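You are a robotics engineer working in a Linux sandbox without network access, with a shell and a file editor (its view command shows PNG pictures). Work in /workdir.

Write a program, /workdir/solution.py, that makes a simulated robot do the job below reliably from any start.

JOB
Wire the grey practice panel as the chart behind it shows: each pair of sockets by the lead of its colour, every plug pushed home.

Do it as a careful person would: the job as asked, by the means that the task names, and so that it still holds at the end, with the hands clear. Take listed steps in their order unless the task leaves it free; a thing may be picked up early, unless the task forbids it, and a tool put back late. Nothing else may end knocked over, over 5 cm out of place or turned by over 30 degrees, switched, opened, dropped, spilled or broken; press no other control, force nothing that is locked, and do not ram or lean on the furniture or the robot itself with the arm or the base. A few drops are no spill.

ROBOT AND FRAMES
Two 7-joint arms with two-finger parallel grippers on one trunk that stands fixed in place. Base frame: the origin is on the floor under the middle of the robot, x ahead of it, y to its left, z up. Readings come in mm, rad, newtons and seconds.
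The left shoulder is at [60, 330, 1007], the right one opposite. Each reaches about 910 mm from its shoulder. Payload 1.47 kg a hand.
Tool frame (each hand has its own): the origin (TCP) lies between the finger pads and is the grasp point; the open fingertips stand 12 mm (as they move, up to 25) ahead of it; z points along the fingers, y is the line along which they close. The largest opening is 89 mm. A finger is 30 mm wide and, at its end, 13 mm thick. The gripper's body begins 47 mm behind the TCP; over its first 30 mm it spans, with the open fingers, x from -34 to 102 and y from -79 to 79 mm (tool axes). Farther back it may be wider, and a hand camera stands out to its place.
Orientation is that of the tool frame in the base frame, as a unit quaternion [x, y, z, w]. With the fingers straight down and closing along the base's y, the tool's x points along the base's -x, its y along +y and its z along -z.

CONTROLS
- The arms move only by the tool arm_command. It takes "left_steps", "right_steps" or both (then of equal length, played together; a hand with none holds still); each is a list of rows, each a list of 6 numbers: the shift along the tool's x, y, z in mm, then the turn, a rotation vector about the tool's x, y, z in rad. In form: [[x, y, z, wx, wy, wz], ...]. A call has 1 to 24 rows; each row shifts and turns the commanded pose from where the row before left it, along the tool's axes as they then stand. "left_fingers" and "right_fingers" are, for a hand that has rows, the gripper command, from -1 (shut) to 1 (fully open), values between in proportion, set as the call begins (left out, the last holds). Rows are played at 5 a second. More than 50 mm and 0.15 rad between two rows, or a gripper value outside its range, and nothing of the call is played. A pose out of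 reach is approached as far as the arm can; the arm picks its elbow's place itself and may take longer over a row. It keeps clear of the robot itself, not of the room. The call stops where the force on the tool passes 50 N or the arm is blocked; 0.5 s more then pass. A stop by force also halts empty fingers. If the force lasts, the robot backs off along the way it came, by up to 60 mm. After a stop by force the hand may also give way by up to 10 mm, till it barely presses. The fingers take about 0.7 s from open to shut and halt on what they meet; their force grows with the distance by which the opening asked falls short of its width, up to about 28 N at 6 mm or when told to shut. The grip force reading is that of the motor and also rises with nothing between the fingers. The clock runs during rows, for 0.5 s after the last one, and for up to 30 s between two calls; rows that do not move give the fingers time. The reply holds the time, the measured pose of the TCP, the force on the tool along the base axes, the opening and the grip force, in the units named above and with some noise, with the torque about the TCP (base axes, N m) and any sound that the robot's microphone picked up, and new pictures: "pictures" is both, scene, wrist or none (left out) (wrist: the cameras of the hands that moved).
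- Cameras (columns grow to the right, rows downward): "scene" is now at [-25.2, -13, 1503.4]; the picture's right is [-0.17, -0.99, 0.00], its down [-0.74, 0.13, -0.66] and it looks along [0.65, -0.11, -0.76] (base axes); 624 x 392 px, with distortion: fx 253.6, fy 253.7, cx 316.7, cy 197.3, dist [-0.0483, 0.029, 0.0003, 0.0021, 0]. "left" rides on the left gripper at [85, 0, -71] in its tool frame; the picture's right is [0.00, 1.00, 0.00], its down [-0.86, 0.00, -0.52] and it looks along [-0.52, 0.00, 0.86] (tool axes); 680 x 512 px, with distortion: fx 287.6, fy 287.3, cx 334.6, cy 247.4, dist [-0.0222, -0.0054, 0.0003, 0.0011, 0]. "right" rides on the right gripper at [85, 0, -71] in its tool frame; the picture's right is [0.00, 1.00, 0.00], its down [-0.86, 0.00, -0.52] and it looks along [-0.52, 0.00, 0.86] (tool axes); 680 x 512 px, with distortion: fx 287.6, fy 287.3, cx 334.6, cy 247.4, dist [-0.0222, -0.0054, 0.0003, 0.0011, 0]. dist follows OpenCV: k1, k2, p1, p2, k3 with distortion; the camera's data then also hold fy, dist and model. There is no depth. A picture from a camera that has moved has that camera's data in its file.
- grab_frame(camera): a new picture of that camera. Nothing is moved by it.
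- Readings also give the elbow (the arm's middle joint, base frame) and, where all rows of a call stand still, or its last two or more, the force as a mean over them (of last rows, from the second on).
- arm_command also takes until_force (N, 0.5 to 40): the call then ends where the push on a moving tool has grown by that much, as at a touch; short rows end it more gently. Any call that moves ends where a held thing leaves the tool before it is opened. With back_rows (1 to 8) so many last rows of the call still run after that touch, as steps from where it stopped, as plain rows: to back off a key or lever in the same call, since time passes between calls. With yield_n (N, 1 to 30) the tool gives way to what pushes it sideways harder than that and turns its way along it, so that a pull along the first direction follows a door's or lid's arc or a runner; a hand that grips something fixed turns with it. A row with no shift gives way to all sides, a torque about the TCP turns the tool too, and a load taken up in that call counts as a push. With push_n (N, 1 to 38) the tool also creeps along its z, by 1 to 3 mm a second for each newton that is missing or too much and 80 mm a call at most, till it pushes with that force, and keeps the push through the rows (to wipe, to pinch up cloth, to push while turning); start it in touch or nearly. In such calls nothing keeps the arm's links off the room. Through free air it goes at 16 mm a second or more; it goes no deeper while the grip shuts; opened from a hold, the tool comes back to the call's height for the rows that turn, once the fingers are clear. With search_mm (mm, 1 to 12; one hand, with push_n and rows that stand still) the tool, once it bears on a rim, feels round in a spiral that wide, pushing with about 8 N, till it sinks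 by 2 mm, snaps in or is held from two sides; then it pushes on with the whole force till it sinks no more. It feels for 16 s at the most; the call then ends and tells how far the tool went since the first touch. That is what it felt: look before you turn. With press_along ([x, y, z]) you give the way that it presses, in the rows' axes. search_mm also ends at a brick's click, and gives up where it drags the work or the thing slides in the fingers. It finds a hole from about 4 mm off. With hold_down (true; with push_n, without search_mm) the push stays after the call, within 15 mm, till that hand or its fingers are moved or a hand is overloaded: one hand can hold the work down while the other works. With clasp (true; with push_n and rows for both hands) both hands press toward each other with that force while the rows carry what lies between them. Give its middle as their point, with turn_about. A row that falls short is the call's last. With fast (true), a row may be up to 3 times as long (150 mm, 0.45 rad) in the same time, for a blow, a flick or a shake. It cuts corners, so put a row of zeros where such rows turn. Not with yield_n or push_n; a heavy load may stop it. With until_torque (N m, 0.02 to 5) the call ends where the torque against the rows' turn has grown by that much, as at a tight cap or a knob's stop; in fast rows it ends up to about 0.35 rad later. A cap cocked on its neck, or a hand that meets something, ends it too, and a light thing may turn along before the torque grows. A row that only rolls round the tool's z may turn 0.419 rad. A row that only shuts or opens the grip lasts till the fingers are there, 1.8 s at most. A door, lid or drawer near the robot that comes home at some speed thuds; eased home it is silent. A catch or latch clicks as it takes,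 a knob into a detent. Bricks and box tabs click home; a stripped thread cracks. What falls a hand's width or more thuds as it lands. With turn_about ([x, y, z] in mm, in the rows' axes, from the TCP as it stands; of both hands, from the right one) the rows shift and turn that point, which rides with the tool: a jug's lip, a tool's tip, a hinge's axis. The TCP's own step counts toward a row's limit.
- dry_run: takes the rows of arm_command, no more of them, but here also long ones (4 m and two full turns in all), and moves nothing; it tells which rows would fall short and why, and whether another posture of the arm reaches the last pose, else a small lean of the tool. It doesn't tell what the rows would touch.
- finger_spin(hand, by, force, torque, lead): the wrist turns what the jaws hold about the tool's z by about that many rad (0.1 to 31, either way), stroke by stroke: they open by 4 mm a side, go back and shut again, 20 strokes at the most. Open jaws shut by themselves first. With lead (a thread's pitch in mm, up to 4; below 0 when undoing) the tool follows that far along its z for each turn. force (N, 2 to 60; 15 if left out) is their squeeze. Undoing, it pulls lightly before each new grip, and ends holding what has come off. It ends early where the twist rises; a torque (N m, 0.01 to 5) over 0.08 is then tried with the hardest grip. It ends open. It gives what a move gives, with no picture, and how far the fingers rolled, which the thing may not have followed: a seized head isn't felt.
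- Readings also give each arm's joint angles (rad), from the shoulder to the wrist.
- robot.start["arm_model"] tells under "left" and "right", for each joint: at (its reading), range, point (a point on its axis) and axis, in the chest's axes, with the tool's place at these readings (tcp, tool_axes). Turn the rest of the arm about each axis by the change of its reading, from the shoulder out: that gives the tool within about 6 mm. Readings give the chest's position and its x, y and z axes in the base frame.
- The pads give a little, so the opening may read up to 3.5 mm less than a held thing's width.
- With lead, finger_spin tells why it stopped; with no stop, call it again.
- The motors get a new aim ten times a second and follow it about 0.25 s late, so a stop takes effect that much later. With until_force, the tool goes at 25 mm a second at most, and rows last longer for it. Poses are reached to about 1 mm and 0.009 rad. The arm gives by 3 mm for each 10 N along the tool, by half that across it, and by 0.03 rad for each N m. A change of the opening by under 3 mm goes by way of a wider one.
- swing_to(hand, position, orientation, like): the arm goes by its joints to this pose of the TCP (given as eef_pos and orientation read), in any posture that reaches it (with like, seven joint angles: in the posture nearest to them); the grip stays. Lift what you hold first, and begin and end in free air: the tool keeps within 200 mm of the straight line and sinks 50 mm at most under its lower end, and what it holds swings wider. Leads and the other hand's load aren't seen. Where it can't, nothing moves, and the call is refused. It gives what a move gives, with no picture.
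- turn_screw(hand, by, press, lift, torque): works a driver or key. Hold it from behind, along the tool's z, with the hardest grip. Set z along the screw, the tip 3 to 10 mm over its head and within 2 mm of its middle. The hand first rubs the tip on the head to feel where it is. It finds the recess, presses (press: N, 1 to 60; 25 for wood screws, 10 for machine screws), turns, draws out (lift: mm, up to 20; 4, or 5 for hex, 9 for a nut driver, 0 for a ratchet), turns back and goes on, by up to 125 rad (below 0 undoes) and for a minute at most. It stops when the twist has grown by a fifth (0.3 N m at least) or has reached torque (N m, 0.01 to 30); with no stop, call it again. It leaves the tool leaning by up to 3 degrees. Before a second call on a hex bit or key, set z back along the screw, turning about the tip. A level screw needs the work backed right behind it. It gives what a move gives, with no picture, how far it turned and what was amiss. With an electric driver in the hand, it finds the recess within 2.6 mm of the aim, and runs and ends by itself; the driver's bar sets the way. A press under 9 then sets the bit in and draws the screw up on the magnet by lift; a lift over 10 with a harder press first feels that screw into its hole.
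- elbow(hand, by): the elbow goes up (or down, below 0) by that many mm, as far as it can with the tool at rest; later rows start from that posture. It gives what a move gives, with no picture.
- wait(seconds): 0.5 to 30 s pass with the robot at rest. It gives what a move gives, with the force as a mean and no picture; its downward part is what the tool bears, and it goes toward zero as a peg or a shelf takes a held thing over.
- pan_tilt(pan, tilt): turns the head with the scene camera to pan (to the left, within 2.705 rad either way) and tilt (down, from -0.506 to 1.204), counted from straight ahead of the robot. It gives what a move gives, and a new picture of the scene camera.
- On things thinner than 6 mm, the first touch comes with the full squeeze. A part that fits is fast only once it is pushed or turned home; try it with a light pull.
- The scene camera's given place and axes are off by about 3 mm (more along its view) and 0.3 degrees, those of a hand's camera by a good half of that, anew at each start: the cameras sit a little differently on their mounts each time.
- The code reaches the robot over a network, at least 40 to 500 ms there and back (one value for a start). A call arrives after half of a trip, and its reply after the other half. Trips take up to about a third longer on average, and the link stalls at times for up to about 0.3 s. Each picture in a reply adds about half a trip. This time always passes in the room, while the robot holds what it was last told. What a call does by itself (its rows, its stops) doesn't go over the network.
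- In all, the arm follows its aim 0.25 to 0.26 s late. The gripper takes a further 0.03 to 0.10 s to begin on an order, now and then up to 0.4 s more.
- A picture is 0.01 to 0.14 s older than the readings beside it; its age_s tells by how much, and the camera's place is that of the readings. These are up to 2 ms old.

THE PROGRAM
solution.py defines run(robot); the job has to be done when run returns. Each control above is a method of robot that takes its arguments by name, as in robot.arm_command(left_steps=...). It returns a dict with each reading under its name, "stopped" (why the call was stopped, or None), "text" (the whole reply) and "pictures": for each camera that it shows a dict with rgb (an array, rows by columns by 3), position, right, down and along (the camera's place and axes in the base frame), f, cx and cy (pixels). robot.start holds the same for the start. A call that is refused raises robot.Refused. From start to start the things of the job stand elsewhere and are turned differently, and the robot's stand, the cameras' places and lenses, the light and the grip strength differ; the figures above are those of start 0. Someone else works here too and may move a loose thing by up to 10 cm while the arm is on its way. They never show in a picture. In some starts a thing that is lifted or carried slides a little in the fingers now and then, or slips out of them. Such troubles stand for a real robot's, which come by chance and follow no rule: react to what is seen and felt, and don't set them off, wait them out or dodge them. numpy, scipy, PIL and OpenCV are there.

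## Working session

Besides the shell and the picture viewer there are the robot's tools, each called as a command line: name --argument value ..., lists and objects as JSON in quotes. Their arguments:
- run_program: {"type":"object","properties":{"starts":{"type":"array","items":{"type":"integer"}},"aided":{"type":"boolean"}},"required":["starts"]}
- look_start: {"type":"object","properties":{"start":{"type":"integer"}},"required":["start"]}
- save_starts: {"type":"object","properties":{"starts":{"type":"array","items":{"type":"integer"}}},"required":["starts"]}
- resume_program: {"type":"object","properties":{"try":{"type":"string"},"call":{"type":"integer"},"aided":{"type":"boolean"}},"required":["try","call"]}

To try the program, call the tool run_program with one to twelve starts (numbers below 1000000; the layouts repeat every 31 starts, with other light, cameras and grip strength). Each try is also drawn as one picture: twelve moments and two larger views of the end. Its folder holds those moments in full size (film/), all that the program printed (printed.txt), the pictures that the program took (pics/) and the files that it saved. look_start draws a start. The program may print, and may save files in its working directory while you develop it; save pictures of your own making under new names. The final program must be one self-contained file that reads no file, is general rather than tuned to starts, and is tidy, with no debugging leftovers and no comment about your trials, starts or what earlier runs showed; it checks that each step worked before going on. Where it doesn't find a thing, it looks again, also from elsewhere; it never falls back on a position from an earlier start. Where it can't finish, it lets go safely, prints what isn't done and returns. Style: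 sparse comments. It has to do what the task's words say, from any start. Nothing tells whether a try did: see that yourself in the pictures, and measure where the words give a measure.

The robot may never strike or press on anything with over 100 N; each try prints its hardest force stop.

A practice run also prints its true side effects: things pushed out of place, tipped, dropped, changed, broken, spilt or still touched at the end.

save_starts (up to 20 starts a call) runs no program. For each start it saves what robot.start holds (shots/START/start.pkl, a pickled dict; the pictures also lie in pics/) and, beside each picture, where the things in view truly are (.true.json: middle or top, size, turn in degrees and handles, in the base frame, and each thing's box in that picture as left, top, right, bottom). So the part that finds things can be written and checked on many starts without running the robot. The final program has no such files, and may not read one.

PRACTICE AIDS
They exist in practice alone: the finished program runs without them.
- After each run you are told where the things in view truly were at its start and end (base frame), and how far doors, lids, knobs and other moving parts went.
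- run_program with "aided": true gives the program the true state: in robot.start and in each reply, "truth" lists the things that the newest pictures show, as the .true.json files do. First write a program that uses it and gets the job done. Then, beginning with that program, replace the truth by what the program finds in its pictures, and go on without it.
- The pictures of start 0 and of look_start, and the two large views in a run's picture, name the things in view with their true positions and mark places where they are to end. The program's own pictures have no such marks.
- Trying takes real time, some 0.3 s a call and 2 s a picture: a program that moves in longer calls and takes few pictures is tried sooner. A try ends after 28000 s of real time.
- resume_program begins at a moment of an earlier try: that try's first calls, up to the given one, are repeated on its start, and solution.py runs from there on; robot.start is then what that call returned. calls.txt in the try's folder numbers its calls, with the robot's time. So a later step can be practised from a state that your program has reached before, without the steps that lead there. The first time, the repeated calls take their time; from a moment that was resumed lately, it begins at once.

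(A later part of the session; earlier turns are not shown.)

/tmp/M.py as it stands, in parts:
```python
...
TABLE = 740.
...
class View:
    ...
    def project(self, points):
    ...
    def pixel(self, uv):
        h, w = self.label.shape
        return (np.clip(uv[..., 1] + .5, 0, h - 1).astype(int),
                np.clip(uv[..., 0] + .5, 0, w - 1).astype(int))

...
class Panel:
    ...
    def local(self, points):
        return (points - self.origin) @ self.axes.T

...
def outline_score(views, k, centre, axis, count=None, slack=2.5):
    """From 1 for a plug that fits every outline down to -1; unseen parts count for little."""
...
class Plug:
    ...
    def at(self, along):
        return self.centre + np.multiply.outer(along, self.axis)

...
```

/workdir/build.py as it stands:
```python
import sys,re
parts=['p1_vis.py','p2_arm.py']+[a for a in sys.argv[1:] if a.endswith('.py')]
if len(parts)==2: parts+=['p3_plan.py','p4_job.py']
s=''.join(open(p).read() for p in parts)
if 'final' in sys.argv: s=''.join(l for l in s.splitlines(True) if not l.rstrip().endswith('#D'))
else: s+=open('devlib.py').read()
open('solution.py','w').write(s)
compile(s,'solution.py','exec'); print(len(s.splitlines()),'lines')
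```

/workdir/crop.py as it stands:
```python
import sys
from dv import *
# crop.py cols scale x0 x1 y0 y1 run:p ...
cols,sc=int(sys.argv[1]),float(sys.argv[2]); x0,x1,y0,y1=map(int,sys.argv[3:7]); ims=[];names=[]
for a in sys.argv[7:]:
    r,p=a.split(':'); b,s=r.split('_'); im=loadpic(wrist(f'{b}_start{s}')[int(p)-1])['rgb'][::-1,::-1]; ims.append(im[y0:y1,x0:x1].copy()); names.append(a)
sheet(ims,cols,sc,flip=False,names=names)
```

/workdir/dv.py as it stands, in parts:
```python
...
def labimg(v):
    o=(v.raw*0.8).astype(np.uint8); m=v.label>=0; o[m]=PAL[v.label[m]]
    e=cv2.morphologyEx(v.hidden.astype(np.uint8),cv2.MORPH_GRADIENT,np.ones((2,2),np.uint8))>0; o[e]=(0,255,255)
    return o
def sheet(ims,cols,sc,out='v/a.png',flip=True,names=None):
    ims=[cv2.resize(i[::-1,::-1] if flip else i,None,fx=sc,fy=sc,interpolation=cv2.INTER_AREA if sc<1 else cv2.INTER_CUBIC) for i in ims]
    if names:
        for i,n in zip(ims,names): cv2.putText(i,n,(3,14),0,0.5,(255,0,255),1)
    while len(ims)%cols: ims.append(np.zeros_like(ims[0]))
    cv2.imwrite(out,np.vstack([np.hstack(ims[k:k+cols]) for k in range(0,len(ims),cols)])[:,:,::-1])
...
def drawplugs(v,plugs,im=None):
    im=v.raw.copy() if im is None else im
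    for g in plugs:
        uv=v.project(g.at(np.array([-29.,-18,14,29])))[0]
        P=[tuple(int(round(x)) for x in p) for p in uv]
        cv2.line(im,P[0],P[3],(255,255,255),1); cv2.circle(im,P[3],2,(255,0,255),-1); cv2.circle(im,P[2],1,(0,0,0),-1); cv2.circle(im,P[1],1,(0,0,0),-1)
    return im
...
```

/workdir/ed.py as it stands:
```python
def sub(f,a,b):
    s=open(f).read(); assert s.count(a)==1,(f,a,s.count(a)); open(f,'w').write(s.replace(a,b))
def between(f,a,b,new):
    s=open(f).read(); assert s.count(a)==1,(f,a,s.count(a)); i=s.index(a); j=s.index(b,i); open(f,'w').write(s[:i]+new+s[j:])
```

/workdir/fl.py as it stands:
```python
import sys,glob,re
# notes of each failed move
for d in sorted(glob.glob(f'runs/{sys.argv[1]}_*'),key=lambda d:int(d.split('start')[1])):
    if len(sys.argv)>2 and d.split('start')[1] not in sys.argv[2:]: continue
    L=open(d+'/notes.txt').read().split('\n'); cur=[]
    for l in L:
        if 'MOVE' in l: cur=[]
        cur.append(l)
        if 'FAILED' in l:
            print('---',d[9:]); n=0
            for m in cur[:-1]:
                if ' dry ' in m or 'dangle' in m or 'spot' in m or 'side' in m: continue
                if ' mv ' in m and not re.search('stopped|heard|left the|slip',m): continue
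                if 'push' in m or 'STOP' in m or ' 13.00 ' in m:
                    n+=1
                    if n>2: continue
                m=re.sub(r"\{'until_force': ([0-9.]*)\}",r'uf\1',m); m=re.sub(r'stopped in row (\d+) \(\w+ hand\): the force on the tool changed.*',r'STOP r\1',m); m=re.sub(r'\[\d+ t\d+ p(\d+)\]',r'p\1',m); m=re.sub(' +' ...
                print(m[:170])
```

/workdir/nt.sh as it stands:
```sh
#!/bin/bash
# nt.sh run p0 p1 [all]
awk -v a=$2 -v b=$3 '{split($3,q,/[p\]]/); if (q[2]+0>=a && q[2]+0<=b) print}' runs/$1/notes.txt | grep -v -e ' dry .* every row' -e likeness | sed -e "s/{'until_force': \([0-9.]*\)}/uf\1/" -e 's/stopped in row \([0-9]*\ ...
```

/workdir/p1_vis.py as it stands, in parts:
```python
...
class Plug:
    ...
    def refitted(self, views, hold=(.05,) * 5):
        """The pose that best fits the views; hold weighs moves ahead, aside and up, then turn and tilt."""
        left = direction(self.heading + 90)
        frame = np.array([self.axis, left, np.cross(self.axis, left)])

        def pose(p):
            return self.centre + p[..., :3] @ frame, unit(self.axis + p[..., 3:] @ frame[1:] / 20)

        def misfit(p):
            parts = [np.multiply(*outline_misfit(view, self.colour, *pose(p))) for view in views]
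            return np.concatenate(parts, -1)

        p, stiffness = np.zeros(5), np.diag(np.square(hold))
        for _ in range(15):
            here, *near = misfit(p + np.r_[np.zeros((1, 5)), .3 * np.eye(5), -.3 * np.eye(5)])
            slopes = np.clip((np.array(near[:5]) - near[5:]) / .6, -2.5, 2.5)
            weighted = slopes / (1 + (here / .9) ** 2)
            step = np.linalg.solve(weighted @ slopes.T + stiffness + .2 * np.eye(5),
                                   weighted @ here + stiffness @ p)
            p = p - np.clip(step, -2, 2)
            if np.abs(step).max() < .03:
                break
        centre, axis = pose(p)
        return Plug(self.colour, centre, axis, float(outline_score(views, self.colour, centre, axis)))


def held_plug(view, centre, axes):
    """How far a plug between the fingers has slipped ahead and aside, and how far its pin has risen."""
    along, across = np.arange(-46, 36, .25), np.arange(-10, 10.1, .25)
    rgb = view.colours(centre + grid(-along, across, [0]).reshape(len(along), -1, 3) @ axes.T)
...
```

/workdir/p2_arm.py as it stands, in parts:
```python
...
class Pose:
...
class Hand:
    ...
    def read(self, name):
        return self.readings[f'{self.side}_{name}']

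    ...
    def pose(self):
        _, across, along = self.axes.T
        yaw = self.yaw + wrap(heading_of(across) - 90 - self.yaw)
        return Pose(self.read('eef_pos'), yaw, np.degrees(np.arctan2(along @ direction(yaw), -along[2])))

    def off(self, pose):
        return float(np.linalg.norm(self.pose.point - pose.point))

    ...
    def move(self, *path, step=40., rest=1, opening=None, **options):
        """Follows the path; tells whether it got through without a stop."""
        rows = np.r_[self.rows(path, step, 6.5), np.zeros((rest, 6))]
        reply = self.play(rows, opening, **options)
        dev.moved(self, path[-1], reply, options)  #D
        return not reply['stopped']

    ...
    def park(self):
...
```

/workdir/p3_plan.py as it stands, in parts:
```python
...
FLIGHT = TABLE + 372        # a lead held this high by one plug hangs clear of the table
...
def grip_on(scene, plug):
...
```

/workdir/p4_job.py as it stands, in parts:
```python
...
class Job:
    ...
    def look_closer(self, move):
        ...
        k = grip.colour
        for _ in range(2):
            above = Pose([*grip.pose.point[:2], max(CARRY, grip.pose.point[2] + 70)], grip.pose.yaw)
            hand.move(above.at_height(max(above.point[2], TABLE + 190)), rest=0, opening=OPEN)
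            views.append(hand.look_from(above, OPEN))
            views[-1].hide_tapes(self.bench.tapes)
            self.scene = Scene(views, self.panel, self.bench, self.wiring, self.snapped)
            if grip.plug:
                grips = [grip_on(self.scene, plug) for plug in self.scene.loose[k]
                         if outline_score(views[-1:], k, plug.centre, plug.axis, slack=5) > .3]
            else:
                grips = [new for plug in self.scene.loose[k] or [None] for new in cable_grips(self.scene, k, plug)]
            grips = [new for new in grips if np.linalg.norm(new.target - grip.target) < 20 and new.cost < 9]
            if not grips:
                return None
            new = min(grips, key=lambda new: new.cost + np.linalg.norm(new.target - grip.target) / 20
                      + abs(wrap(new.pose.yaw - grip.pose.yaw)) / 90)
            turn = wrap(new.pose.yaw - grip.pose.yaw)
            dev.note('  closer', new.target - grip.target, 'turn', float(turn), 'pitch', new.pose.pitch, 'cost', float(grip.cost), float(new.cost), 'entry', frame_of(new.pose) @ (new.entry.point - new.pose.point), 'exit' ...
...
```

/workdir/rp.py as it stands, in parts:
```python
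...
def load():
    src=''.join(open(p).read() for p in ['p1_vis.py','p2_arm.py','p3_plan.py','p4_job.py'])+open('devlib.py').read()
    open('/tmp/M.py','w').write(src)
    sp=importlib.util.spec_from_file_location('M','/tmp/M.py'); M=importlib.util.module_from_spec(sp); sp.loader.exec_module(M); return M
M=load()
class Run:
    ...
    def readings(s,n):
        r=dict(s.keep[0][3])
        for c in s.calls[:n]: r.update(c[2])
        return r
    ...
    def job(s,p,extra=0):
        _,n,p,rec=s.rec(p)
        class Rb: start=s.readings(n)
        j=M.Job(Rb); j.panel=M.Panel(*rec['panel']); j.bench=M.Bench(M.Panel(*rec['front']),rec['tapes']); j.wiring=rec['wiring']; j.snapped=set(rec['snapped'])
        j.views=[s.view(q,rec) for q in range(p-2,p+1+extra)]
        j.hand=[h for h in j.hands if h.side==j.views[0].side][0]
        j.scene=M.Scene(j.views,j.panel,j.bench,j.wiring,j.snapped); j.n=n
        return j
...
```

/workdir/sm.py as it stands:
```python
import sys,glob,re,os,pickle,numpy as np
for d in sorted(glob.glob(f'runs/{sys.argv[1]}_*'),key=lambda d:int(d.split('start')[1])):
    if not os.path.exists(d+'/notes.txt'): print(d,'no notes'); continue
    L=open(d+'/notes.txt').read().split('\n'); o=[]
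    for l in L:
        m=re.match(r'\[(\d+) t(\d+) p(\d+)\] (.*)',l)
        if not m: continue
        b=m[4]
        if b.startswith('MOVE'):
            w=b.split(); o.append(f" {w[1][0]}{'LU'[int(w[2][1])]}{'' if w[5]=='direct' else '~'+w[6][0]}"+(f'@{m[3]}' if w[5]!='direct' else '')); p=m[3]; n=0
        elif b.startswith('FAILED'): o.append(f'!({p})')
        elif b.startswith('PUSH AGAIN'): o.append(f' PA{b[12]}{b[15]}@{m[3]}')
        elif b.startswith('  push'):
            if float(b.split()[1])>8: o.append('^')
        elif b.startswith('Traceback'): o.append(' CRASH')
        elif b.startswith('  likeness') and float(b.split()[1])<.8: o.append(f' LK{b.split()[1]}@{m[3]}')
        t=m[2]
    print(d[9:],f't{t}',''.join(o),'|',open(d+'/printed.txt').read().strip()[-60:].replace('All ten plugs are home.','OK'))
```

```bash
cd /workdir && python3 sm.py 021 | cut -c1-400; python3 t25.py 021 | grep -v -E ' (green 0 2 red|blue 0 4)'; for s in 34 61 40 65 47 60; do echo $s; grep -E '  side \[ *-[1-9]' runs/021_start$s/notes.txt | cut -c1-80; done; python3 fl.py 021 | cut -c1-200 | head -50
```

```text
start34 t724  yL yU rL rU oL oU gL | OK
start40 t686  yL yU rL rU oL oU gL | OK
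start47 t918  rL rU yL^ oL oU yU bL bU gL!(60) gL | OK
start60 t1454  rL!(13) rL!(17) rL rU yL yU^^ oL PA14@48 oU~c@57 oU!(61) oU!(65) oU~c@69 oU!(73) oU!(77) oU!(81) oU~c@85 oU!(89) oU!(93) oU!(97) oU~c@101 oU bL bU gL~p@120 gL | OK
start61 t779  yL yU!(18) yU rL rU oL oU gL~p@47 gL | OK
start65 t661  yL yU^^ rL rU oL oU gL | OK
-3.2 11.8 n34 021_start40 33 orange 0 3 yellow [-0.69]
-5.1 16.4 n29 021_start61 37 orange 0 3 yellow [-0.13]
-5.7 37.3 n28 021_start65 47 green 0 2 yellow [0.85]
-8.8 32.3 n23 021_start34 43 green 0 2 yellow [2.72, 2.16]
-14.7 40.2 n14 021_start65 47 green 0 2 orange [0.85]
-19.2 38.5 n7 021_start34 43 green 0 2 orange [2.72, 2.16]
-29.9 38.5 n29 021_start60 43 orange 0 3 yellow [0.2]
-40.3 -12.9 n27 021_start40 43 green 0 2 yellow [0.04]
-40.9 -14.0 n25 021_start61 51 green 0 2 yellow [-0.24]
-43.6 -5.1 n27 021_start60 124 green 0 2 yellow [0.48]
34
[163 t445 p34]   side [-32.   0.  -9.] reach 18.69
[227 t621 p44]   side [-80.  -0.  -9.] reach 18.90
61
[187 t457 p38]   side [-32.   0.  -9.] reach 21.20
40
65
[189 t420 p38]   side [-32.  -0.  -9.] reach 18.80
47
60
--- start47
p60 MOVE green (0, 2) right direct plug 0.24 [ -34.7 -244.2 6.5] yaw 33 [(-104, -297), (-127, -215), (-137, -26)]
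p61 closer [0. 0. 0.] turn 0.37 pitch 0.00 cost 0.00 0.00 entry [0. 0. 0.] exit [0. 0. 1.] z 766.00 0.87
p61 width 12.90
--- start60
p13 MOVE red (0, 0) left direct plug 0.06 [-114.1 54.9 6.5] yaw 13 [(-173, 55), (-126, -52), (-137, 108)]
p14 closer [0.1 0.1 0. ] turn -0.20 pitch 0.00 cost 0.00 0.00 entry [0. 0. 0.] exit [0. 0. 1.] z 766.00 0.91
p14 mv l [503. 41.8 766. ] 13 err [-0.2 -0.3 8.4] -0.1 F [ 0.7 -0.6 -0.6] w 20.20 uf4.0 STOP r2
--- start60
p17 MOVE red (0, 0) left direct plug 0.07 [-122.8 29.3 6.5] yaw 14 [(-173, 37), (-126, -53), (-137, 108)]
p18 closer [-0.2 0.1 0. ] turn 0.07 pitch 0.00 cost 0.00 0.00 entry [0. 0. 0.] exit [0. 0. 1.] z 766.00 0.90
p18 mv l [496.2 10.3 766. ] 14 err [0. 0.5 7.9] -0.0 F [ 0. -0.4 0.5] w 19.90 uf4.0 STOP r2
--- start60
p61 MOVE orange (1, 0) left direct plug 0.43 [-211.9 51.5 6.5] yaw 192 []
--- start60
p65 MOVE orange (1, 0) left direct plug 1.08 [-212.4 52.8 6.5] yaw 192 []
--- start60
p73 MOVE orange (1, 0) left direct plug 0.34 [-186.2 65.2 6.5] yaw 172 []
--- start60
p77 MOVE orange (1, 0) left direct plug 1.04 [-186.2 65.1 6.5] yaw 171 []
--- start60
p81 MOVE orange (1, 0) left direct plug 1.74 [-186.3 64.9 6.5] yaw 171 []
--- start60
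p89 MOVE orange (1, 0) left direct plug 0.30 [-209.8 68.9 6.5] yaw 126 []
--- start60
p93 MOVE orange (1, 0) left direct plug 0.95 [-209.9 70.3 6.5] yaw 126 []
--- start60
p97 MOVE orange (1, 0) left direct plug 1.65 [-209.8 70.3 6.5] yaw 126 []
--- start61
p18 MOVE yellow (1, 4) right direct plug 0.00 [-187.2 191.2 6.5] yaw -273 []
```

View /workdir/runs/021_start60/film.png

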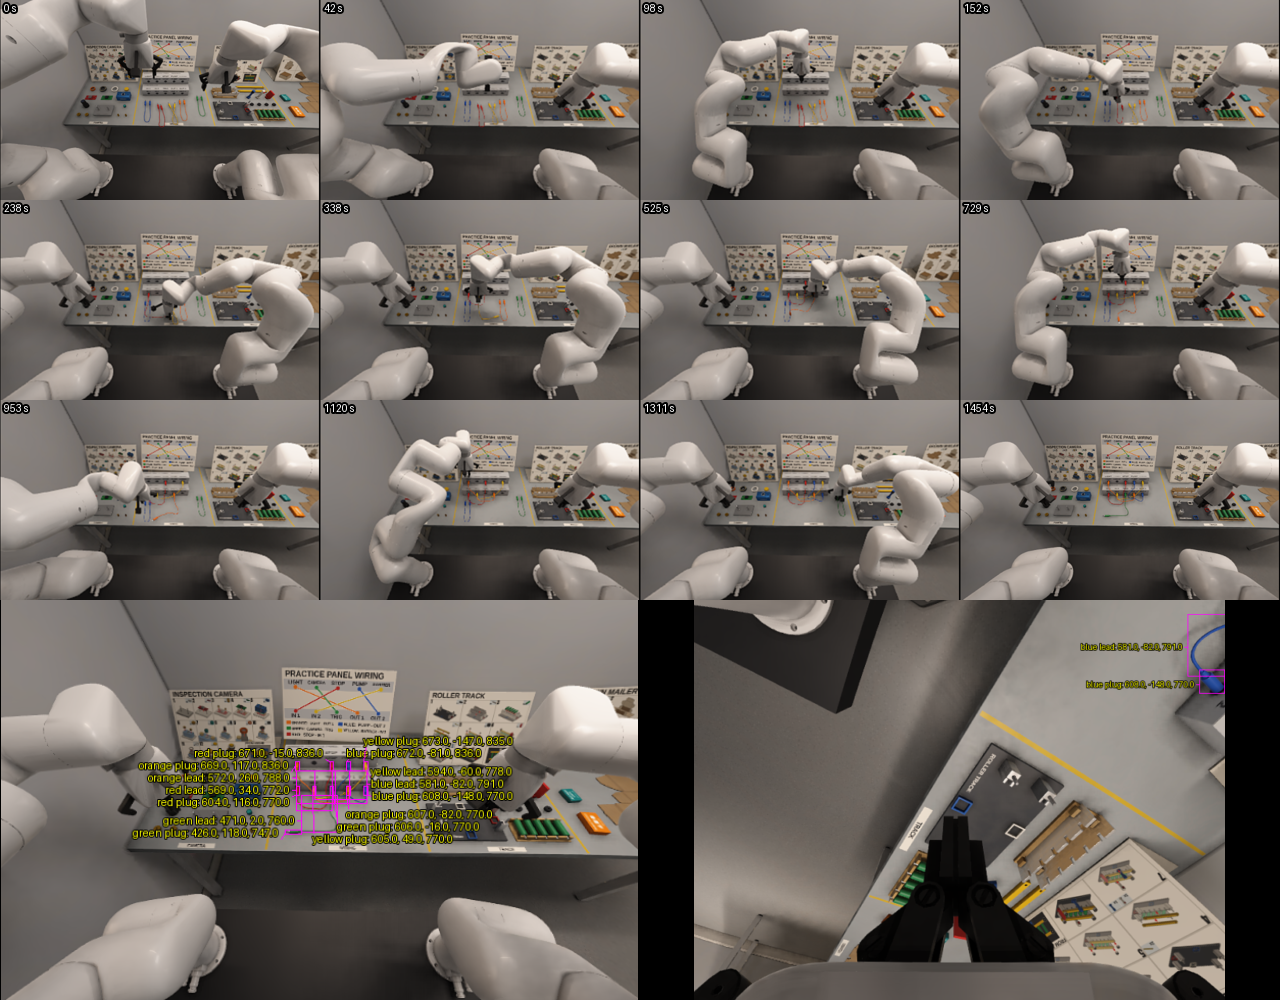

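```bash
cd /workdir && python3 crop.py 4 0.72 0 680 0 512 021_60:14 021_60:18 021_60:61 021_60:62 021_60:73 021_60:74 021_60:89 021_60:90; ./nt.sh 021_start60 13 14 all | cut -c1-160; ./nt.sh 021_start60 53 66 | cut -c1-200
```

```text
[30 p13] SURVEY [683.5 -13.1 740. ] 0.91 seated 
[30 p13] loose r(-115,32,6.0 h15 t0 0.93) r(-105,56,5.8 h12 t0 0.91) o(-65,-108,5.9 h1 t0 0.95) o(-64,-143,5.6 h0 t0 0.95) y(-97,-29,5.8 h21 t0 0.93) y(-98,-66,
[30 p13] order ryobg []
[31 p13] MOVE red (0, 0) left direct plug 0.06 [-114.1 54.9 6.5] yaw 13 [(-173, 55), (-126, -52), (-137, 108)]
[32 p13] mv l [502.9 41.7 930. ] 13 err [ 1.4 -0.6 0.3] 0.1 F [0. 1.1 0.3] w 20.20 
[33 p13] mv l [502.9 41.7 858. ] 13 err [ 0.1 0.2 -0.2] 0.1 F [ 0.2 -0.1 -0.1] w 20.20 
[34 p14] closer [0.1 0.1 0. ] turn -0.20 pitch 0.00 cost 0.00 0.00 entry [0. 0. 0.] exit [0. 0. 1.] z 766.00 0.91
[35 p14] mv l [503. 41.8 783. ] 13 err [-0.1 1.6 0.5] -0.1 F [-0.2 0. 0.1] w 20.20 uf4.0 
[36 p14] mv l [503. 41.8 783. ] 13 err [ 0. -0.6 -0.3] -0.0 F [-0.8 0.7 -1.3] w 20.20 uf4.0 
[37 p14] mv l [503. 41.8 766. ] 13 err [-0.2 -0.3 8.4] -0.1 F [ 0.7 -0.6 -0.6] w 20.20 uf4.0 STOP r2
[37 p14] FAILED
[38 p14] mv l [502.8 41.5 930. ] 13 err [ 1.7 -2. 0.7] -0.0 F [ 0. -0.3 0.1] w 20.20 uf4.0 
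[40 p14] mv l [401.5 111.2 960. ] 1 err [-0.1 1.5 0.1] 0.5 F [-0.3 -0. 0.2] w 0.00 
[257 p54] SURVEY [684.6 -14. 740. ] 0.95 seated 00:-0.0/-0.8/0.80 12:0.0/-2.0/0.76 03:-0.1/-0.9/0.59 01:0.2/-0.6/0.59 14:0.1/-1.5/0.65
[257 p54] loose g(-28,-248,6.6 h-3 t-1 0.81) b(-76,155,6.0 h2 t0 0.87) b(-74,120,5.5 h3 t-1 0.81)
[257 p54] order obg []
[264 p57] SURVEY [684.6 -11.7 740. ] 0.92 seated 00:0.0/-0.5/0.85 12:-0.1/-1.2/0.75 03:-0.0/-0.4/0.52 01:0.1/-0.5/0.76 14:0.9/0.7/0.54
[264 p57] loose g(-28,-251,5.5 h-2 t0 0.84) g(-29,-286,5.7 h-2 t-1 0.83) b(-77,152,7.0 h4 t0 0.86) b(-75,118,6.6 h5 t0 0.82)
[264 p57] order obg []
[265 p57] MOVE orange (1, 0) right shift cable 2.31 [-171.4 30. 45.2] yaw -82 []
[268 p58] closer [ 0.6 -1.1 -1.9] turn -0.06 pitch 0.00 cost 0.34 0.37 entry [0. 0. 0.] exit [0. 0. 1.] z 802.84 None
[274 p58] width 2.90
[274 p58] spot [-142.4 -25.4 0. ] -82.62
[279 p58] mv r [477.6 -40.4 766. ] -83 err [1.3 1. 2.2] -0.1 F [ 0.5 -0.4 2.3] w 2.90 uf4.0 STOP r3
[288 p61] SURVEY [684.3 -13. 740. ] 0.88 seated 00:0.1/-0.8/0.82 12:-0.1/-1.1/0.64 03:-0.1/-1.5/0.43 01:0.1/0.1/0.68 14:0.3/-0.7/0.69
[288 p61] loose o(-220,49,6.1 h-168 t0 0.84) g(-27,-250,5.6 h-2 t0 0.85) g(-29,-285,5.1 h-3 t-1 0.85) b(-76,154,6.2 h3 t0 0.89) b(-74,119,6.2 h3 t0 0.73)
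[288 p61] order obg []
[290 p61] swung right [ 329.7 -380. 1030.3] [-0.19, -0.714, 0.003, 2.466, 0.003, 1.391, -2.283] None 003, 1.391, -2.283]|right_elbow: [-88.8, -301.9, 1261.4]|chest position: [0.0, 0.2, 1006.9]|chest a
[291 p61] MOVE orange (1, 0) left direct plug 0.43 [-211.9 51.5 6.5] yaw 192 []
[294 p62] FAILED
[303 p65] SURVEY [684.2 -13.2 740. ] 1.05 seated 00:-0.1/-1.4/0.79 12:0.2/-1.3/0.65 03:-0.3/-0.7/0.58 01:0.1/0.7/0.56 14:0.2/-0.5/0.70
[303 p65] loose o(-220,51,6.1 h-168 t0 0.86) g(-28,-249,6.0 h-3 t-1 0.87) g(-30,-285,5.6 h-3 t-1 0.86) b(-75,155,5.7 h3 t0 0.91) b(-74,120,5.8 h3 t0 0.76)
[303 p65] order obg []
[304 p65] MOVE orange (1, 0) left direct plug 1.08 [-212.4 52.8 6.5] yaw 192 []
[308 p66] FAILED
```

View /workdir/v/a.png

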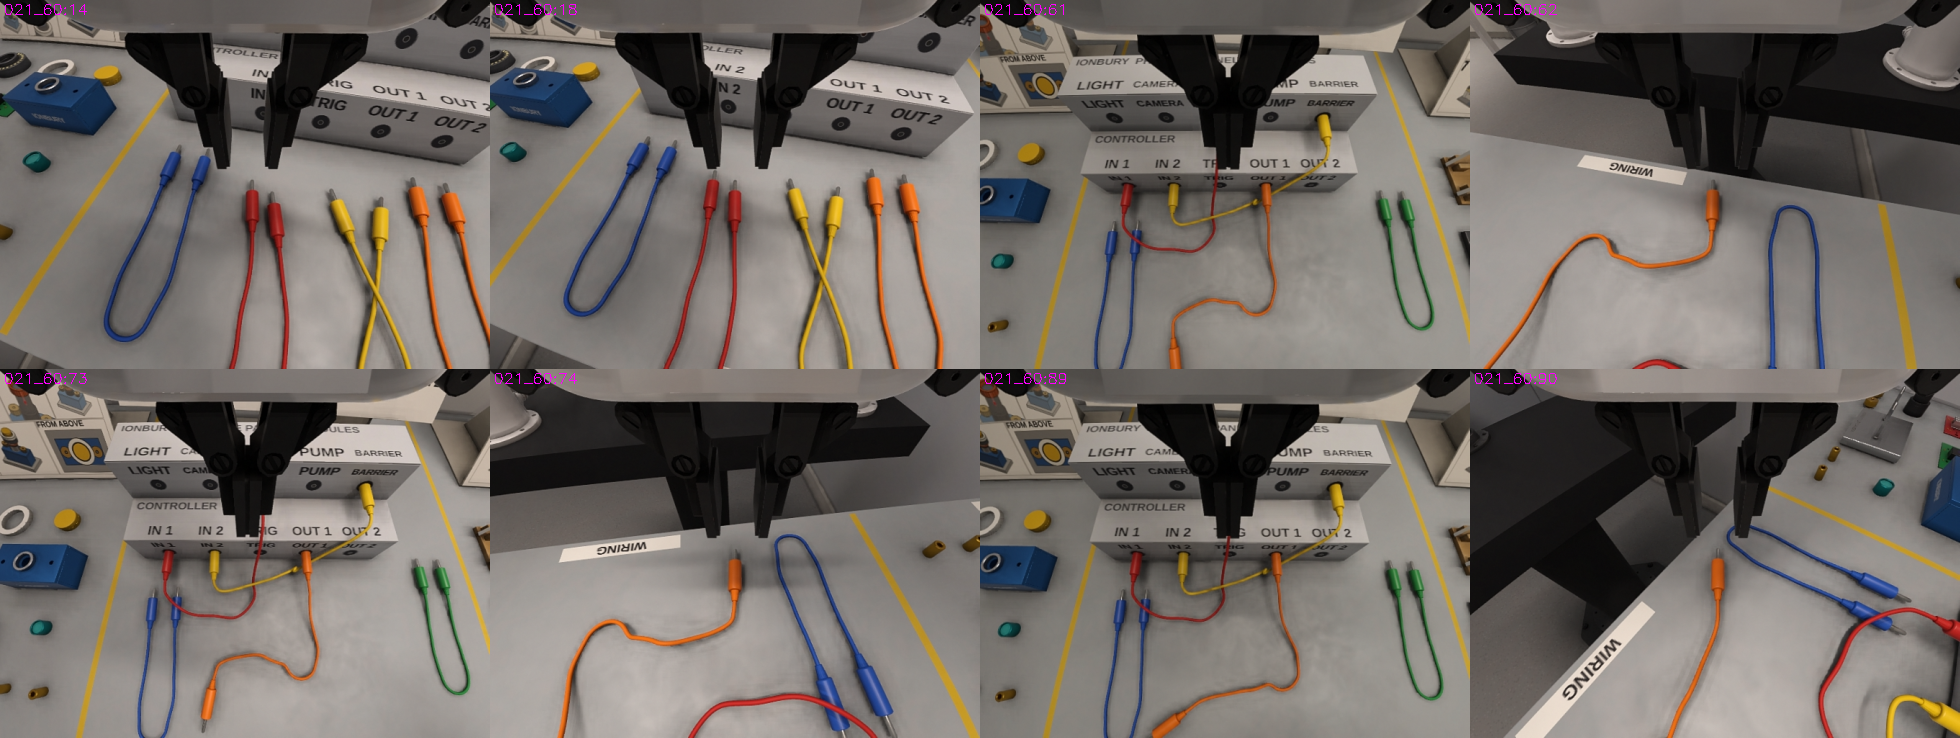

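```bash
cd /workdir && cat dv.py | head -40; cat rp.py | head -40
```

```text
import json,glob,os,pickle,cv2,numpy as np
CAM=np.array([85,0,-71.]); 
CA=np.array([[0,1,0],[-.8566,0,-.516],[-.516,0,.8566]])
def loadpic(f):
    f=f[:-4] if f.endswith('.png') else f
    c=json.load(open(f+'.json')); c['rgb']=cv2.imread(f+'.png')[:,:,::-1].copy(); return c
def mkview(M,f,opening=0):
    c=loadpic(f); A=np.array([c['right'],c['down'],c['along']]); R=A.T@CA
    v=M.View(c,np.array(c['position'])-R@CAM,R,opening); v.raw=c['rgb']; return v
PAL=np.array([[255,0,0],[255,128,0],[255,255,0],[0,255,0],[60,60,255]],np.uint8)
def labimg(v):
    o=(v.raw*0.8).astype(np.uint8); m=v.label>=0; o[m]=PAL[v.label[m]]
    e=cv2.morphologyEx(v.hidden.astype(np.uint8),cv2.MORPH_GRADIENT,np.ones((2,2),np.uint8))>0; o[e]=(0,255,255)
    return o
def sheet(ims,cols,sc,out='v/a.png',flip=True,names=None):
    ims=[cv2.resize(i[::-1,::-1] if flip else i,None,fx=sc,fy=sc,interpolation=cv2.INTER_AREA if sc<1 else cv2.INTER_CUBIC) for i in ims]
    if names:
        for i,n in zip(ims,names): cv2.putText(i,n,(3,14),0,0.5,(255,0,255),1)
    while len(ims)%cols: ims.append(np.zeros_like(ims[0]))
    cv2.imwrite(out,np.vstack([np.hstack(ims[k:k+cols]) for k in range(0,len(ims),cols)])[:,:,::-1])
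def survey(s):
    return sorted(glob.glob(f'runs/008_start{s}/pics/*.png'))[3:]
def wrist(run):
    return [f for f in sorted(glob.glob(f'runs/{run}/pics/*.png'),key=lambda f:int(os.path.basename(f).split('_')[0])) if 'scene' not in f and not os.path.basename(f).startswith('000')]
def calls(run): return pickle.load(open(f'runs/{run}/log.pkl','rb'))
def drawplugs(v,plugs,im=None):
    im=v.raw.copy() if im is None else im
    for g in plugs:
        uv=v.project(g.at(np.array([-29.,-18,14,29])))[0]
        P=[tuple(int(round(x)) for x in p) for p in uv]
        cv2.line(im,P[0],P[3],(255,255,255),1); cv2.circle(im,P[3],2,(255,0,255),-1); cv2.circle(im,P[2],1,(0,0,0),-1); cv2.circle(im,P[1],1,(0,0,0),-1)
    return im
def mapimg(M,panel,clouds,plugs=(),extra=None,sc=1.5):
    W,H=int(700*sc),int(420*sc); im=np.full((H+int(150*sc),W,3),40,np.uint8)
    def px(P):
        q=panel.local(np.array(P,float)); return (int((350-q[1])*sc),int((130-q[0])*sc))
    def pz(P):
        q=panel.local(np.array(P,float)); return (int((350-q[1])*sc),H+int((145-q[2])*sc))
    for x0,x1 in((0,65),(65,130)): cv2.rectangle(im,px(panel.world([x0,180,0])),px(panel.world([x1,-180,0])),(150,150,150),1)
    cv2.line(im,(0,H+int(145*sc)),(W,H+int(145*sc)),(150,150,150),1)
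import importlib.util,sys,os,subprocess
from dv import *
def load():
    src=''.join(open(p).read() for p in ['p1_vis.py','p2_arm.py','p3_plan.py','p4_job.py'])+open('devlib.py').read()
    open('/tmp/M.py','w').write(src)
    sp=importlib.util.spec_from_file_location('M','/tmp/M.py'); M=importlib.util.module_from_spec(sp); sp.loader.exec_module(M); return M
M=load()
class Run:
    def __init__(s,name):
        s.name=name; s.calls,s.keep=calls(name); s.pics=wrist(name); s.scenes=[k for k in s.keep if k[0]=='scene']
        s.grabs=[i for i,c in enumerate(s.calls) if c[0]=='grab_frame']
    def readings(s,n):
        r=dict(s.keep[0][3])
        for c in s.calls[:n]: r.update(c[2])
        return r
    def view(s,p,rec=None):
        "p: 1-based picture number"
        rec=rec or s.scenes[0][3]; i=s.grabs[p-1]; side=s.calls[i][1]['camera']; r=s.readings(i)
        c=loadpic(s.pics[p-1]); R=M.Rotation.from_quat(r[side+'_orientation']).as_matrix()
        v=M.View(c,np.array(r[side+'_eef_pos'],float),R,max(r[side+'_grip_width'],0),rec['mounts'][side]); v.raw=c['rgb']; v.side=side
        v.hide_tapes(rec['tapes']); return v
    def rec(s,p): return min(s.scenes,key=lambda k:abs(k[2]-p))
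    def truth(s,n):
        for c in s.calls[:n][::-1]:
            if c[2].get('truth'): return c[2]['truth']
    def job(s,p,extra=0):
        _,n,p,rec=s.rec(p)
        class Rb: start=s.readings(n)
        j=M.Job(Rb); j.panel=M.Panel(*rec['panel']); j.bench=M.Bench(M.Panel(*rec['front']),rec['tapes']); j.wiring=rec['wiring']; j.snapped=set(rec['snapped'])
        j.views=[s.view(q,rec) for q in range(p-2,p+1+extra)]
        j.hand=[h for h in j.hands if h.side==j.views[0].side][0]
        j.scene=M.Scene(j.views,j.panel,j.bench,j.wiring,j.snapped); j.n=n
        return j
def show(j,out='v/a.png',sc=1.0):
    a=np.hstack([cv2.resize(drawplugs(v,j.scene.plugs)[::-1,::-1],None,fx=sc,fy=sc)[:,:,:] for v in j.views[:2]])
    m=mapimg(M,j.panel,[j.scene.leads[k] for k in range(5)],j.scene.plugs,sc=.9)
    b=cv2.resize(drawplugs(j.views[-1],j.scene.plugs)[::-1,::-1],None,fx=sc,fy=sc)
    m=cv2.resize(m,(b.shape[1],b.shape[0]))
    cv2.imwrite(out,np.vstack([a,np.hstack([b,m])])[:,:,::-1])
if __name__=='__main__':
```

```bash
cd /workdir && cat > t27.py <<'E'
import sys,glob,pickle,re,numpy as np
from scipy.spatial.transform import Rotation as R
# every first descent onto a plug: true plugs relative to the fingers
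for b in sys.argv[1:]:
  for d in sorted(glob.glob(f'runs/{b}_start*')):
    calls,keep=pickle.load(open(d+'/log.pkl','rb'))
    notes=open(d+'/notes.txt').read().split('\n')
    for i,l in enumerate(notes):
        if '  closer' not in l or 'None' in l or 'pitch 0.00' not in l: continue
        n=int(l[1:].split()[0]); tr=calls[n-1][2].get('truth')
        if not tr: continue
        last=None
        for l2 in notes[i+1:]:
            if ' mv ' in l2: last=l2
            else: break
        if last is None: continue
        m=int(last[1:].split()[0]); r=calls[m-1][2]; s='left' if ' mv l' in last else 'right'
        p=np.array(r[s+'_eef_pos']); A=R.from_quat(r[s+'_orientation']).as_matrix()
        q=[((np.array(t['centre'])-p)@A*[-1,1,1]) for t in tr if 'plug' in t['name']]
        q=sorted([v for v in q if abs(v[0]-8)<40 and abs(v[1])<32],key=lambda v:abs(v[1]))
        if 'stopped' in last or len(q)>1: print(d[5:],l.split()[2],'STOP' if 'stopped' in last else '    ','z%.1f'%p[2],[v.round(1).tolist() for v in q],r[s+'_grip_width'],r[s+'_ft_torque'])
E
python3 t27.py 019 020 021
```

```text
019_start32 p19] STOP z768.6 [[10.1, -0.4, 21.6]] 20.0 [0.02, -0.05, -0.01]
019_start32 p54] STOP z765.2 [[10.8, 1.7, 19.2]] 20.2 [-0.03, 0.0, 0.04]
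019_start34 p90] STOP z765.4 [[10.5, 1.9, 18.4]] 19.8 [0.02, 0.03, -0.01]
019_start36 p54] STOP z765.3 [[10.1, 1.7, 18.3]] 20.0 [-0.04, -0.01, 0.05]
019_start39 p40] STOP z767.5 [[10.4, 0.4, 20.5]] 20.0 [0.11, 0.07, -0.01]
019_start47 p24] STOP z765.3 [[8.7, -0.2, 19.2]] 19.9 [0.02, -0.02, -0.03]
019_start47 p59] STOP z765.4 [[9.5, 0.0, 18.4]] 20.2 [-0.01, 0.03, 0.01]
019_start48 p28]      z765.3 [[9.3, 0.9, 18.3], [4.0, -31.1, 18.2]] 19.7 [0.01, -0.02, 0.04]
019_start48 p55] STOP z765.3 [[8.8, -0.0, 18.3]] 19.9 [0.03, 0.0, 0.02]
019_start51 p70] STOP z765.4 [[8.4, -0.2, 19.4]] 19.9 [-0.01, -0.02, 0.0]
020_start40 p14] STOP z765.4 [[8.7, -0.2, 19.3]] 19.8 [0.01, 0.02, 0.0]
020_start53 p19] STOP z768.6 [[10.1, -1.4, 21.6]] 20.0 [0.0, 0.03, 0.01]
020_start53 p76] STOP z765.3 [[8.3, 0.3, 18.3]] 19.9 [-0.03, 0.03, 0.01]
020_start54 p29] STOP z765.3 [[8.5, 2.0, 18.3]] 19.9 [-0.02, -0.02, 0.02]
020_start56 p29] STOP z765.3 [[9.4, -0.8, 18.3]] 20.2 [-0.03, 0.0, 0.06]
020_start56 p44] STOP z765.3 [[8.6, 0.4, 19.2]] 20.1 [0.01, 0.01, -0.03]
020_start56 p55] STOP z765.3 [[9.1, 0.4, 19.3]] 20.2 [0.02, 0.01, -0.02]
020_start57 p52] STOP z774.0 [[8.3, 1.7, 27.0], [11.1, 26.3, 26.9]] 20.4 [-0.02, -0.02, 0.0]
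020_start57 p56]      z765.5 [[8.0, -1.5, 19.5], [6.7, -29.3, 18.4]] 19.9 [0.01, 0.01, -0.03]
020_start57 p61] STOP z765.4 [[10.2, 1.0, 18.3]] 20.2 [-0.02, 0.0, -0.01]
020_start57 p66] STOP z765.4 [[9.8, -0.8, 18.3]] 20.2 [0.01, 0.0, 0.0]
020_start58 p35] STOP z765.4 [[7.5, -1.6, 18.4]] 20.1 [-0.02, 0.0, 0.0]
020_start59 p64] STOP z765.3 [[11.6, 1.2, 18.3]] 19.9 [0.02, 0.03, 0.0]
020_start62 p77] STOP z768.7 [[8.8, 0.2, 21.7]] 19.8 [0.04, 0.02, -0.01]
020_start65 p28] STOP z765.6 [[8.7, -1.4, 18.6]] 20.1 [0.01, 0.02, 0.01]
020_start65 p38] STOP z765.2 [[7.4, 0.5, 18.2]] 19.9 [-0.02, 0.02, 0.0]
021_start34 p14] STOP z765.5 [[9.4, 0.5, 19.4]] 19.7 [0.0, -0.02, -0.03]
021_start60 p14] STOP z774.4 [[8.5, -4.4, 28.4], [-5.5, -25.9, 28.5]] 20.2 [0.0, 0.01, -0.01]
021_start60 p18] STOP z773.9 [[8.1, 0.2, 27.9], [21.3, 24.8, 28.0]] 19.9 [-0.02, -0.02, -0.02]
021_start60 p22]      z765.7 [[8.6, -0.6, 19.7], [-2.0, -31.2, 18.8]] 19.9 [-0.01, 0.02, -0.02]
021_start60 p32] STOP z765.4 [[8.3, -0.1, 18.4]] 20.1 [0.03, 0.03, 0.02]
021_start60 p125] STOP z765.4 [[6.7, -0.5, 19.4]] 20.0 [0.01, -0.01, 0.03]
```

```bash
cd /workdir && cat > t28.py <<'E'
from rp import *
r=Run('021_start60'); ims=[]
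for p in (61,73,89):
    j=r.job(p,1); k=1; v=j.views[-1]
    print(p,[(j.panel.local(g.centre).round(1),round(g.heading),round(g.score,2),round(float(M.outline_score([v],k,g.centre,g.axis,slack=5)),2)) for g in j.scene.loose[k]])
    j0=r.job(p); g=j0.scene.loose[k][0]
    uv=v.project(g.at(np.array([-10.,0,5])))[0]; px=v.pixel(uv); c=v.rgb[px]
    print(v.label[px],c.round(),M.cv2.cvtColor(c[None],M.cv2.COLOR_RGB2HSV)[0].round(2), (v.raw[px]/c).round(2)[0])
    v=j.views[-2]; px=v.pixel(v.project(g.at(np.array([-10.,0,5])))[0]); c=v.rgb[px]; print(v.label[px],M.cv2.cvtColor(c[None],M.cv2.COLOR_RGB2HSV)[0].round(2),(v.raw[px]/c).round(2)[0])
    ims.append(drawplugs(j.views[-1],[g],labimg(j.views[-1])))
sheet(ims,3,.9)
E
python3 t28.py
```

```text
61 [(array([-220.3,   49.7,    6.6]), -168, 0.5, 0.08)]
[1 1 1] [[170.  77.  17.]
 [147.  65.  17.]
 [144.  63.  16.]] [[ 23.68   0.9  169.97]
 [ 22.39   0.89 146.77]
 [ 22.18   0.89 144.08]] [1.04 1.   0.95]
[1 1 1] [[ 22.68   0.71 200.64]
 [ 22.87   0.74 196.7 ]
 [ 22.75   0.74 196.08]] [1.04 1.02 1.01]
73 [(array([-194.7,   66.4,    6.3]), 172, 0.52, 0.03)]
[1 1 1] [[167.  76.  20.]
 [150.  67.  19.]
 [148.  65.  18.]] [[ 22.94   0.88 167.16]
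 [ 22.09   0.87 149.65]
 [ 21.87   0.88 148.39]] [1.04 1.   0.95]
[1 1 1] [[ 23.8    0.74 234.87]
 [ 23.99   0.74 236.85]
 [ 24.08   0.75 234.11]] [1.05 1.01 1.  ]
89 [(array([-214.9,   75.5,    6.7]), 126, 0.52, 0.18)]
[1 1 1] [[181.  85.  21.]
 [173.  79.  17.]
 [174.  79.  18.]] [[ 23.95   0.89 181.2 ]
 [ 23.79   0.9  172.82]
 [ 23.65   0.9  173.65]] [1.04 1.   0.96]
[1 1 1] [[ 24.31   0.82 194.5 ]
 [ 24.3    0.84 189.97]
 [ 24.24   0.84 191.5 ]] [1.04 1.01 0.99]
```

View /workdir/v/a.png

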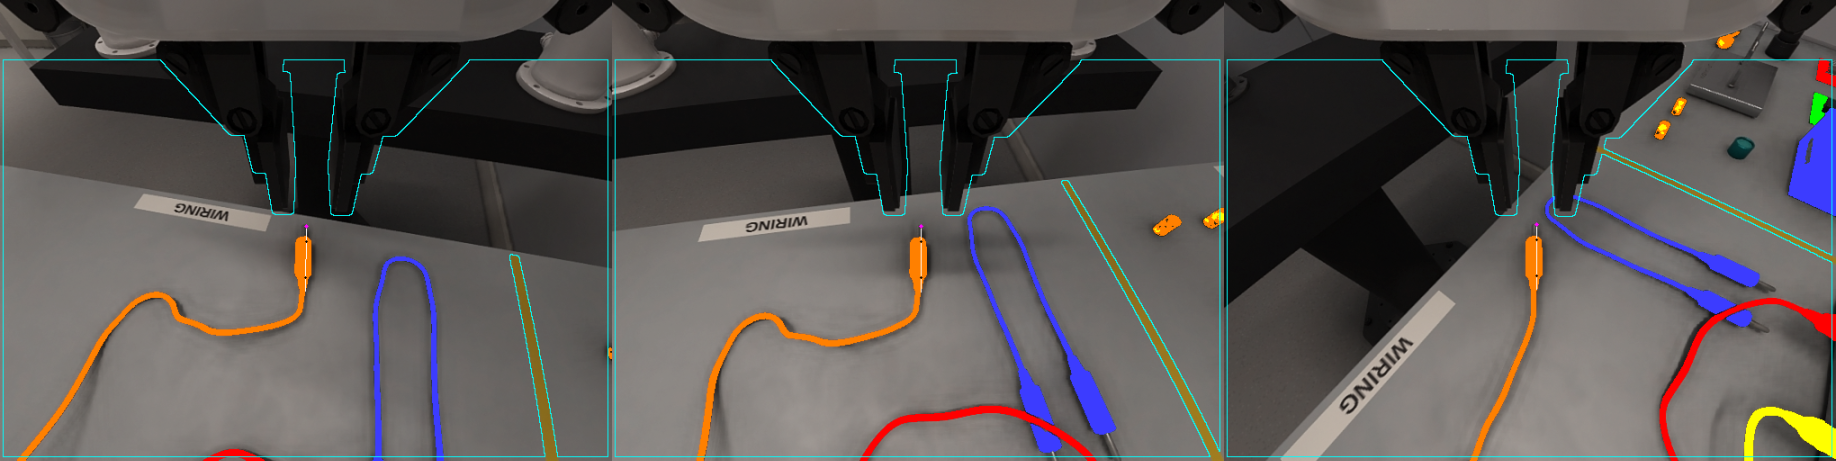

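```bash
cd /workdir && python3 - <<'E'
from ed import *
sub('p1_vis.py',"""        return Plug(self.colour, centre, axis, float(outline_score(views, self.colour, centre, axis)))
""","""        return Plug(self.colour, centre, axis, float(outline_score(views, self.colour, centre, axis)))

    def shows_in(self, view):
        near = self.refitted([view], (.3, .3, 2, 1, 2))
        return outline_score([view], self.colour, near.centre, near.axis, slack=5) > .3
""")
sub('p4_job.py',"""                grips = [grip_on(self.scene, plug) for plug in self.scene.loose[k]
                         if outline_score(views[-1:], k, plug.centre, plug.axis, slack=5) > .3]
""","""                grips = [grip_on(self.scene, plug) for plug in self.scene.loose[k] if plug.shows_in(views[-1])]
""")
E
cat > t28.py <<'E'
from rp import *
for name,ps,k in (('021_start60',(61,73,89),1),('021_start61',(18,),2)):
  r=Run(name)
  for p in ps:
    j=r.job(p,1); v=j.views[-1]
    for g in j.scene.loose[k]:
        n=g.refitted([v],(.3,.3,2,1,2)); print(p,g.shows_in(v),(n.centre-g.centre).round(1),round(n.score,2),round(g.score,2))
E
python3 t28.py; grep mount runs/021_start6[01]/notes.txt | cut -c1-140; ./nt.sh 021_start47 61 62 all | cut -c1-170 | tail -16
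```

```text
61 True [-1.1 -2.1  0. ] 0.96 0.5
73 True [-1.  -1.9  0. ] 0.95 0.52
89 True [-1.4 -1.   0. ] 0.97 0.52
18 True [ 1.8 -0.5 -0. ] 0.96 0.55
runs/021_start60/notes.txt:[12 t20 p5] mount right [1.2 1.  1.1] [ 12.3 -23.4  -7. ] 0.11 [684.7 -13.2 740. ] 0.90
runs/021_start60/notes.txt:[22 t37 p9] mount left [ 1.3  1.5 -0.2] [ 25.6 -17.7  -7.6] 0.12 [684.2 -13.  740. ] 0.96
runs/021_start61/notes.txt:[12 t20 p5] mount right [-0.7 -0.4  3.9] [  0.6 -14.9 -28.7] 0.10 [683.8  -8.2 740. ] 3.87
runs/021_start61/notes.txt:[22 t37 p9] mount left [1.  0.  0.3] [ -6.7 -17.  -24.3] 0.13 [682.9  -7.6 740. ] 3.99
[313 p61] mv r [ 426.7 -107.8 1077. ] -4 err [-0.3 -1.1 -1.1] -0.2 F [ 0.1 -0.2 -0.4] w 12.90 uf4.0 
[314 p61] mv r [430.5 80.6 890. ] -4 err [1.2 1.7 3. ] 0.3 F [0.2 1.1 0.1] w 12.90 uf4.0 
[315 p61] mv r [526.8 128.5 858. ] -4 err [-49. -25.7 20.7] -0.3 F [-0.7 0.1 0.9] w 12.90 uf4.0 
[316 p61] mv r [524.8 100.6 790.1] -4 err [-45.3 2.7 85.9] -0.2 F [ 0.2 -0.2 -0.1] w 12.90 uf4.0 
[317 p61] mv r [524.8 100.6 790.1] -4 err [-42.6 1.2 81.8] -0.7 F [-0.2 -0.2 0.4] w 12.90 uf4.0 
[318 p61] mv r [524.8 100.6 790.1] -4 err [-39.7 0.7 77.9] -0.7 F [-0.8 0.1 0. ] w 12.90 uf4.0 
[319 p61] mv r [524.8 100.6 790.1] -4 err [-37.5 0.1 74. ] -0.7 F [ 0.6 -0.2 -0.3] w 12.90 uf4.0 
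[319 p61] spot [-165.9 -1. 0. ] -4.10
[320 p61] mv r [403.6 108.5 858. ] -4 err [84.5 -7.7 5.1] -0.8 F [-0.5 -0.4 -0.4] w 12.90 uf7.0 
[321 p61] mv r [488.1 100.8 766.6] -5 err [ 1.3 -2.2 1.7] -0.0 F [0.1 0.4 2.3] w 12.90 uf4.0 
[321 p61] FAILED
[323 p61] mv r [489.7 98.2 930. ] -5 err [ 0.7 0. -60.3] -0.3 F [0.2 1.2 0.6] w 19.70 uf4.0 
[325 p61] mv r [490.4 98.1 990. ] -5 err [ 1.1 -1.9 -105.9] -0.0 F [0.1 0.4 0.1] w 0.00 
[326 p61] swung right [ 330. -379.9 1029.9] [-0.185, -0.716, 0.002, 2.47, 0.002, 1.388, -2.283] None 47, 0.002, 1.388, -2.283]|right_elbow: [-87.7, -302.8, 1261.4]|chest 
[327 p61] mv r [347.2 11.1 960. ] -4 err [-0. 0.5 0.5] -0.3 F [ 0. 0.1 -0.1] w 0.00 
[329 p62] mv r [361.9 210.5 960. ] -4 err [ 2.9 -0.6 -1.9] 0.1 F [0. 0.4 0.2] w 0.00 
```

```bash
cd /workdir && cat fk.py; cat > x_test2.py <<'E'


def run(robot):
    job = Job(robot)
    for h in job.hands: h.park()
    for hand,p,yaw,far in ((job.hands[1],[517,-144],33,[525,100]),(job.hands[1],[420,-330],10,[525,100]),(job.hands[1],[600,-330],25,[600,40]),(job.hands[0],[470,200],-35,[525,-100]),(job.hands[0],[420,300],-15,[525,-100])):
        hand.move(Pose([*p,TABLE+250],yaw),rest=0)
        j=np.array(hand.read('joint angles')); print('at',hand.pose.point,j,hand.read('elbow'))
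        like=j*[1,-1,1,1,1,1,1]-np.pi*np.sign(j)*[1,0,1,0,0,0,0]
        t=hand.readings['time_s']
        try:
            r=robot.swing_to(hand=hand.side,position=hand.read('eef_pos'),orientation=hand.read('orientation'),like=like.tolist())
            hand.readings.update(r); print(' swung',round(r['time_s']-t,1),hand.pose.point,hand.read('joint angles'),hand.read('elbow'),r['stopped'])
        except robot.Refused as e: print(' refused',e)
        s=-hand.outward
        for q in (Pose([*p,TABLE+30],yaw),Pose([425,-200*s,FLIGHT],yaw),Pose([425,-100*s,FLIGHT],0),Pose([430,80*s,890],0),Pose([*far,900],0)):
            if q.point[2]<800: q.point[2]=830
            hand.move(q,rest=0); print('  ',round(hand.off(q)),hand.read('joint angles'),hand.read('elbow'))
        hand.park()
E
python3 build.py p3_plan.py p4_job.py x_test2.py
```

```text
import glob,pickle,numpy as np
from scipy.spatial.transform import Rotation as R
from scipy.optimize import least_squares
def fk(m,q):
    T=np.eye(4); pts=[]
    for a,p,at,x in zip(m['axis'],m['point'],m['at'],q):
        a=np.array(a);p=np.array(p,float); r=R.from_rotvec(a/np.linalg.norm(a)*(x-at)).as_matrix()
        M=np.eye(4);M[:3,:3]=r;M[:3,3]=p-r@p
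        pts.append((T@np.r_[p,1])[:3]+[0,0,1007]); T=T@M
    return (T@np.r_[m['tcp'],1])[:3]+[0,0,1007],T[:3,:3]@np.array(m['tool_axes']).T,np.array(pts)
def ik(m,p,ax,q0):
    f=lambda q:np.r_[(fk(m,q)[0]-p),300*R.from_matrix(fk(m,q)[1].T@ax).as_rotvec(),q[2]*20]
    return least_squares(f,q0).x
if __name__=='__main__':
  np.set_printoptions(precision=2,suppress=True,linewidth=200)
  out=[]
  for f in sorted(glob.glob('runs/016*/log.pkl')):
    calls,keep=pickle.load(open(f,'rb')); M=keep[0][3]['arm_model']
    for side,o in (('left',1),('right',-1)):
        m=M[side]
        ax=R.from_euler('ZY',[60*o,180],degrees=True).as_matrix()
        goal=ik(m,np.array([330,380*o,1030]),ax,[-.18,-.55,0,2.35,0,1.35,-2.28])
        if '31' in f: print(side,goal,fk(m,goal)[2][3])
        prev=keep[0][3]; 
        for i,(n,k,r) in enumerate(calls):
            if side+'_eef_pos' not in r: continue
            if side+'_steps' in k and np.linalg.norm(np.array(r[side+'_eef_pos'])-[330,380*o,1030])<10:
                j=i-1
                hist=[c[2] for c in calls[:i] if side+'_steps' in c[1] and side+'_eef_pos' in c[2]]
                st=hist[-2] if len(hist)>1 else keep[0][3]
                q=np.array(st[side+'_joint angles'])
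                P=[fk(m,q+(goal-q)*s) for s in np.linspace(0,1,21)]
                t=np.array([p[0] for p in P]); e=np.array([p[2][3] for p in P]); tilt=max(np.degrees(np.arccos(-p[1][2,2])) for p in P)
                out.append((t[:,2].min()-min(t[0,2],t[-1,2]),t[:,0].max()-t[0,0],(t[:,1]*o).max(),(e[:,1]*o).max(),tilt,f[5:16],side,t[0],q))
  for key in range(5):
    for o in sorted(out,key=lambda o:o[key]*(1 if key==0 else -1))[:4]: print(key,np.array(o[:5]).round(),*o[5:7],o[7].round(),o[8])
  print(len(out))
1627 lines
```

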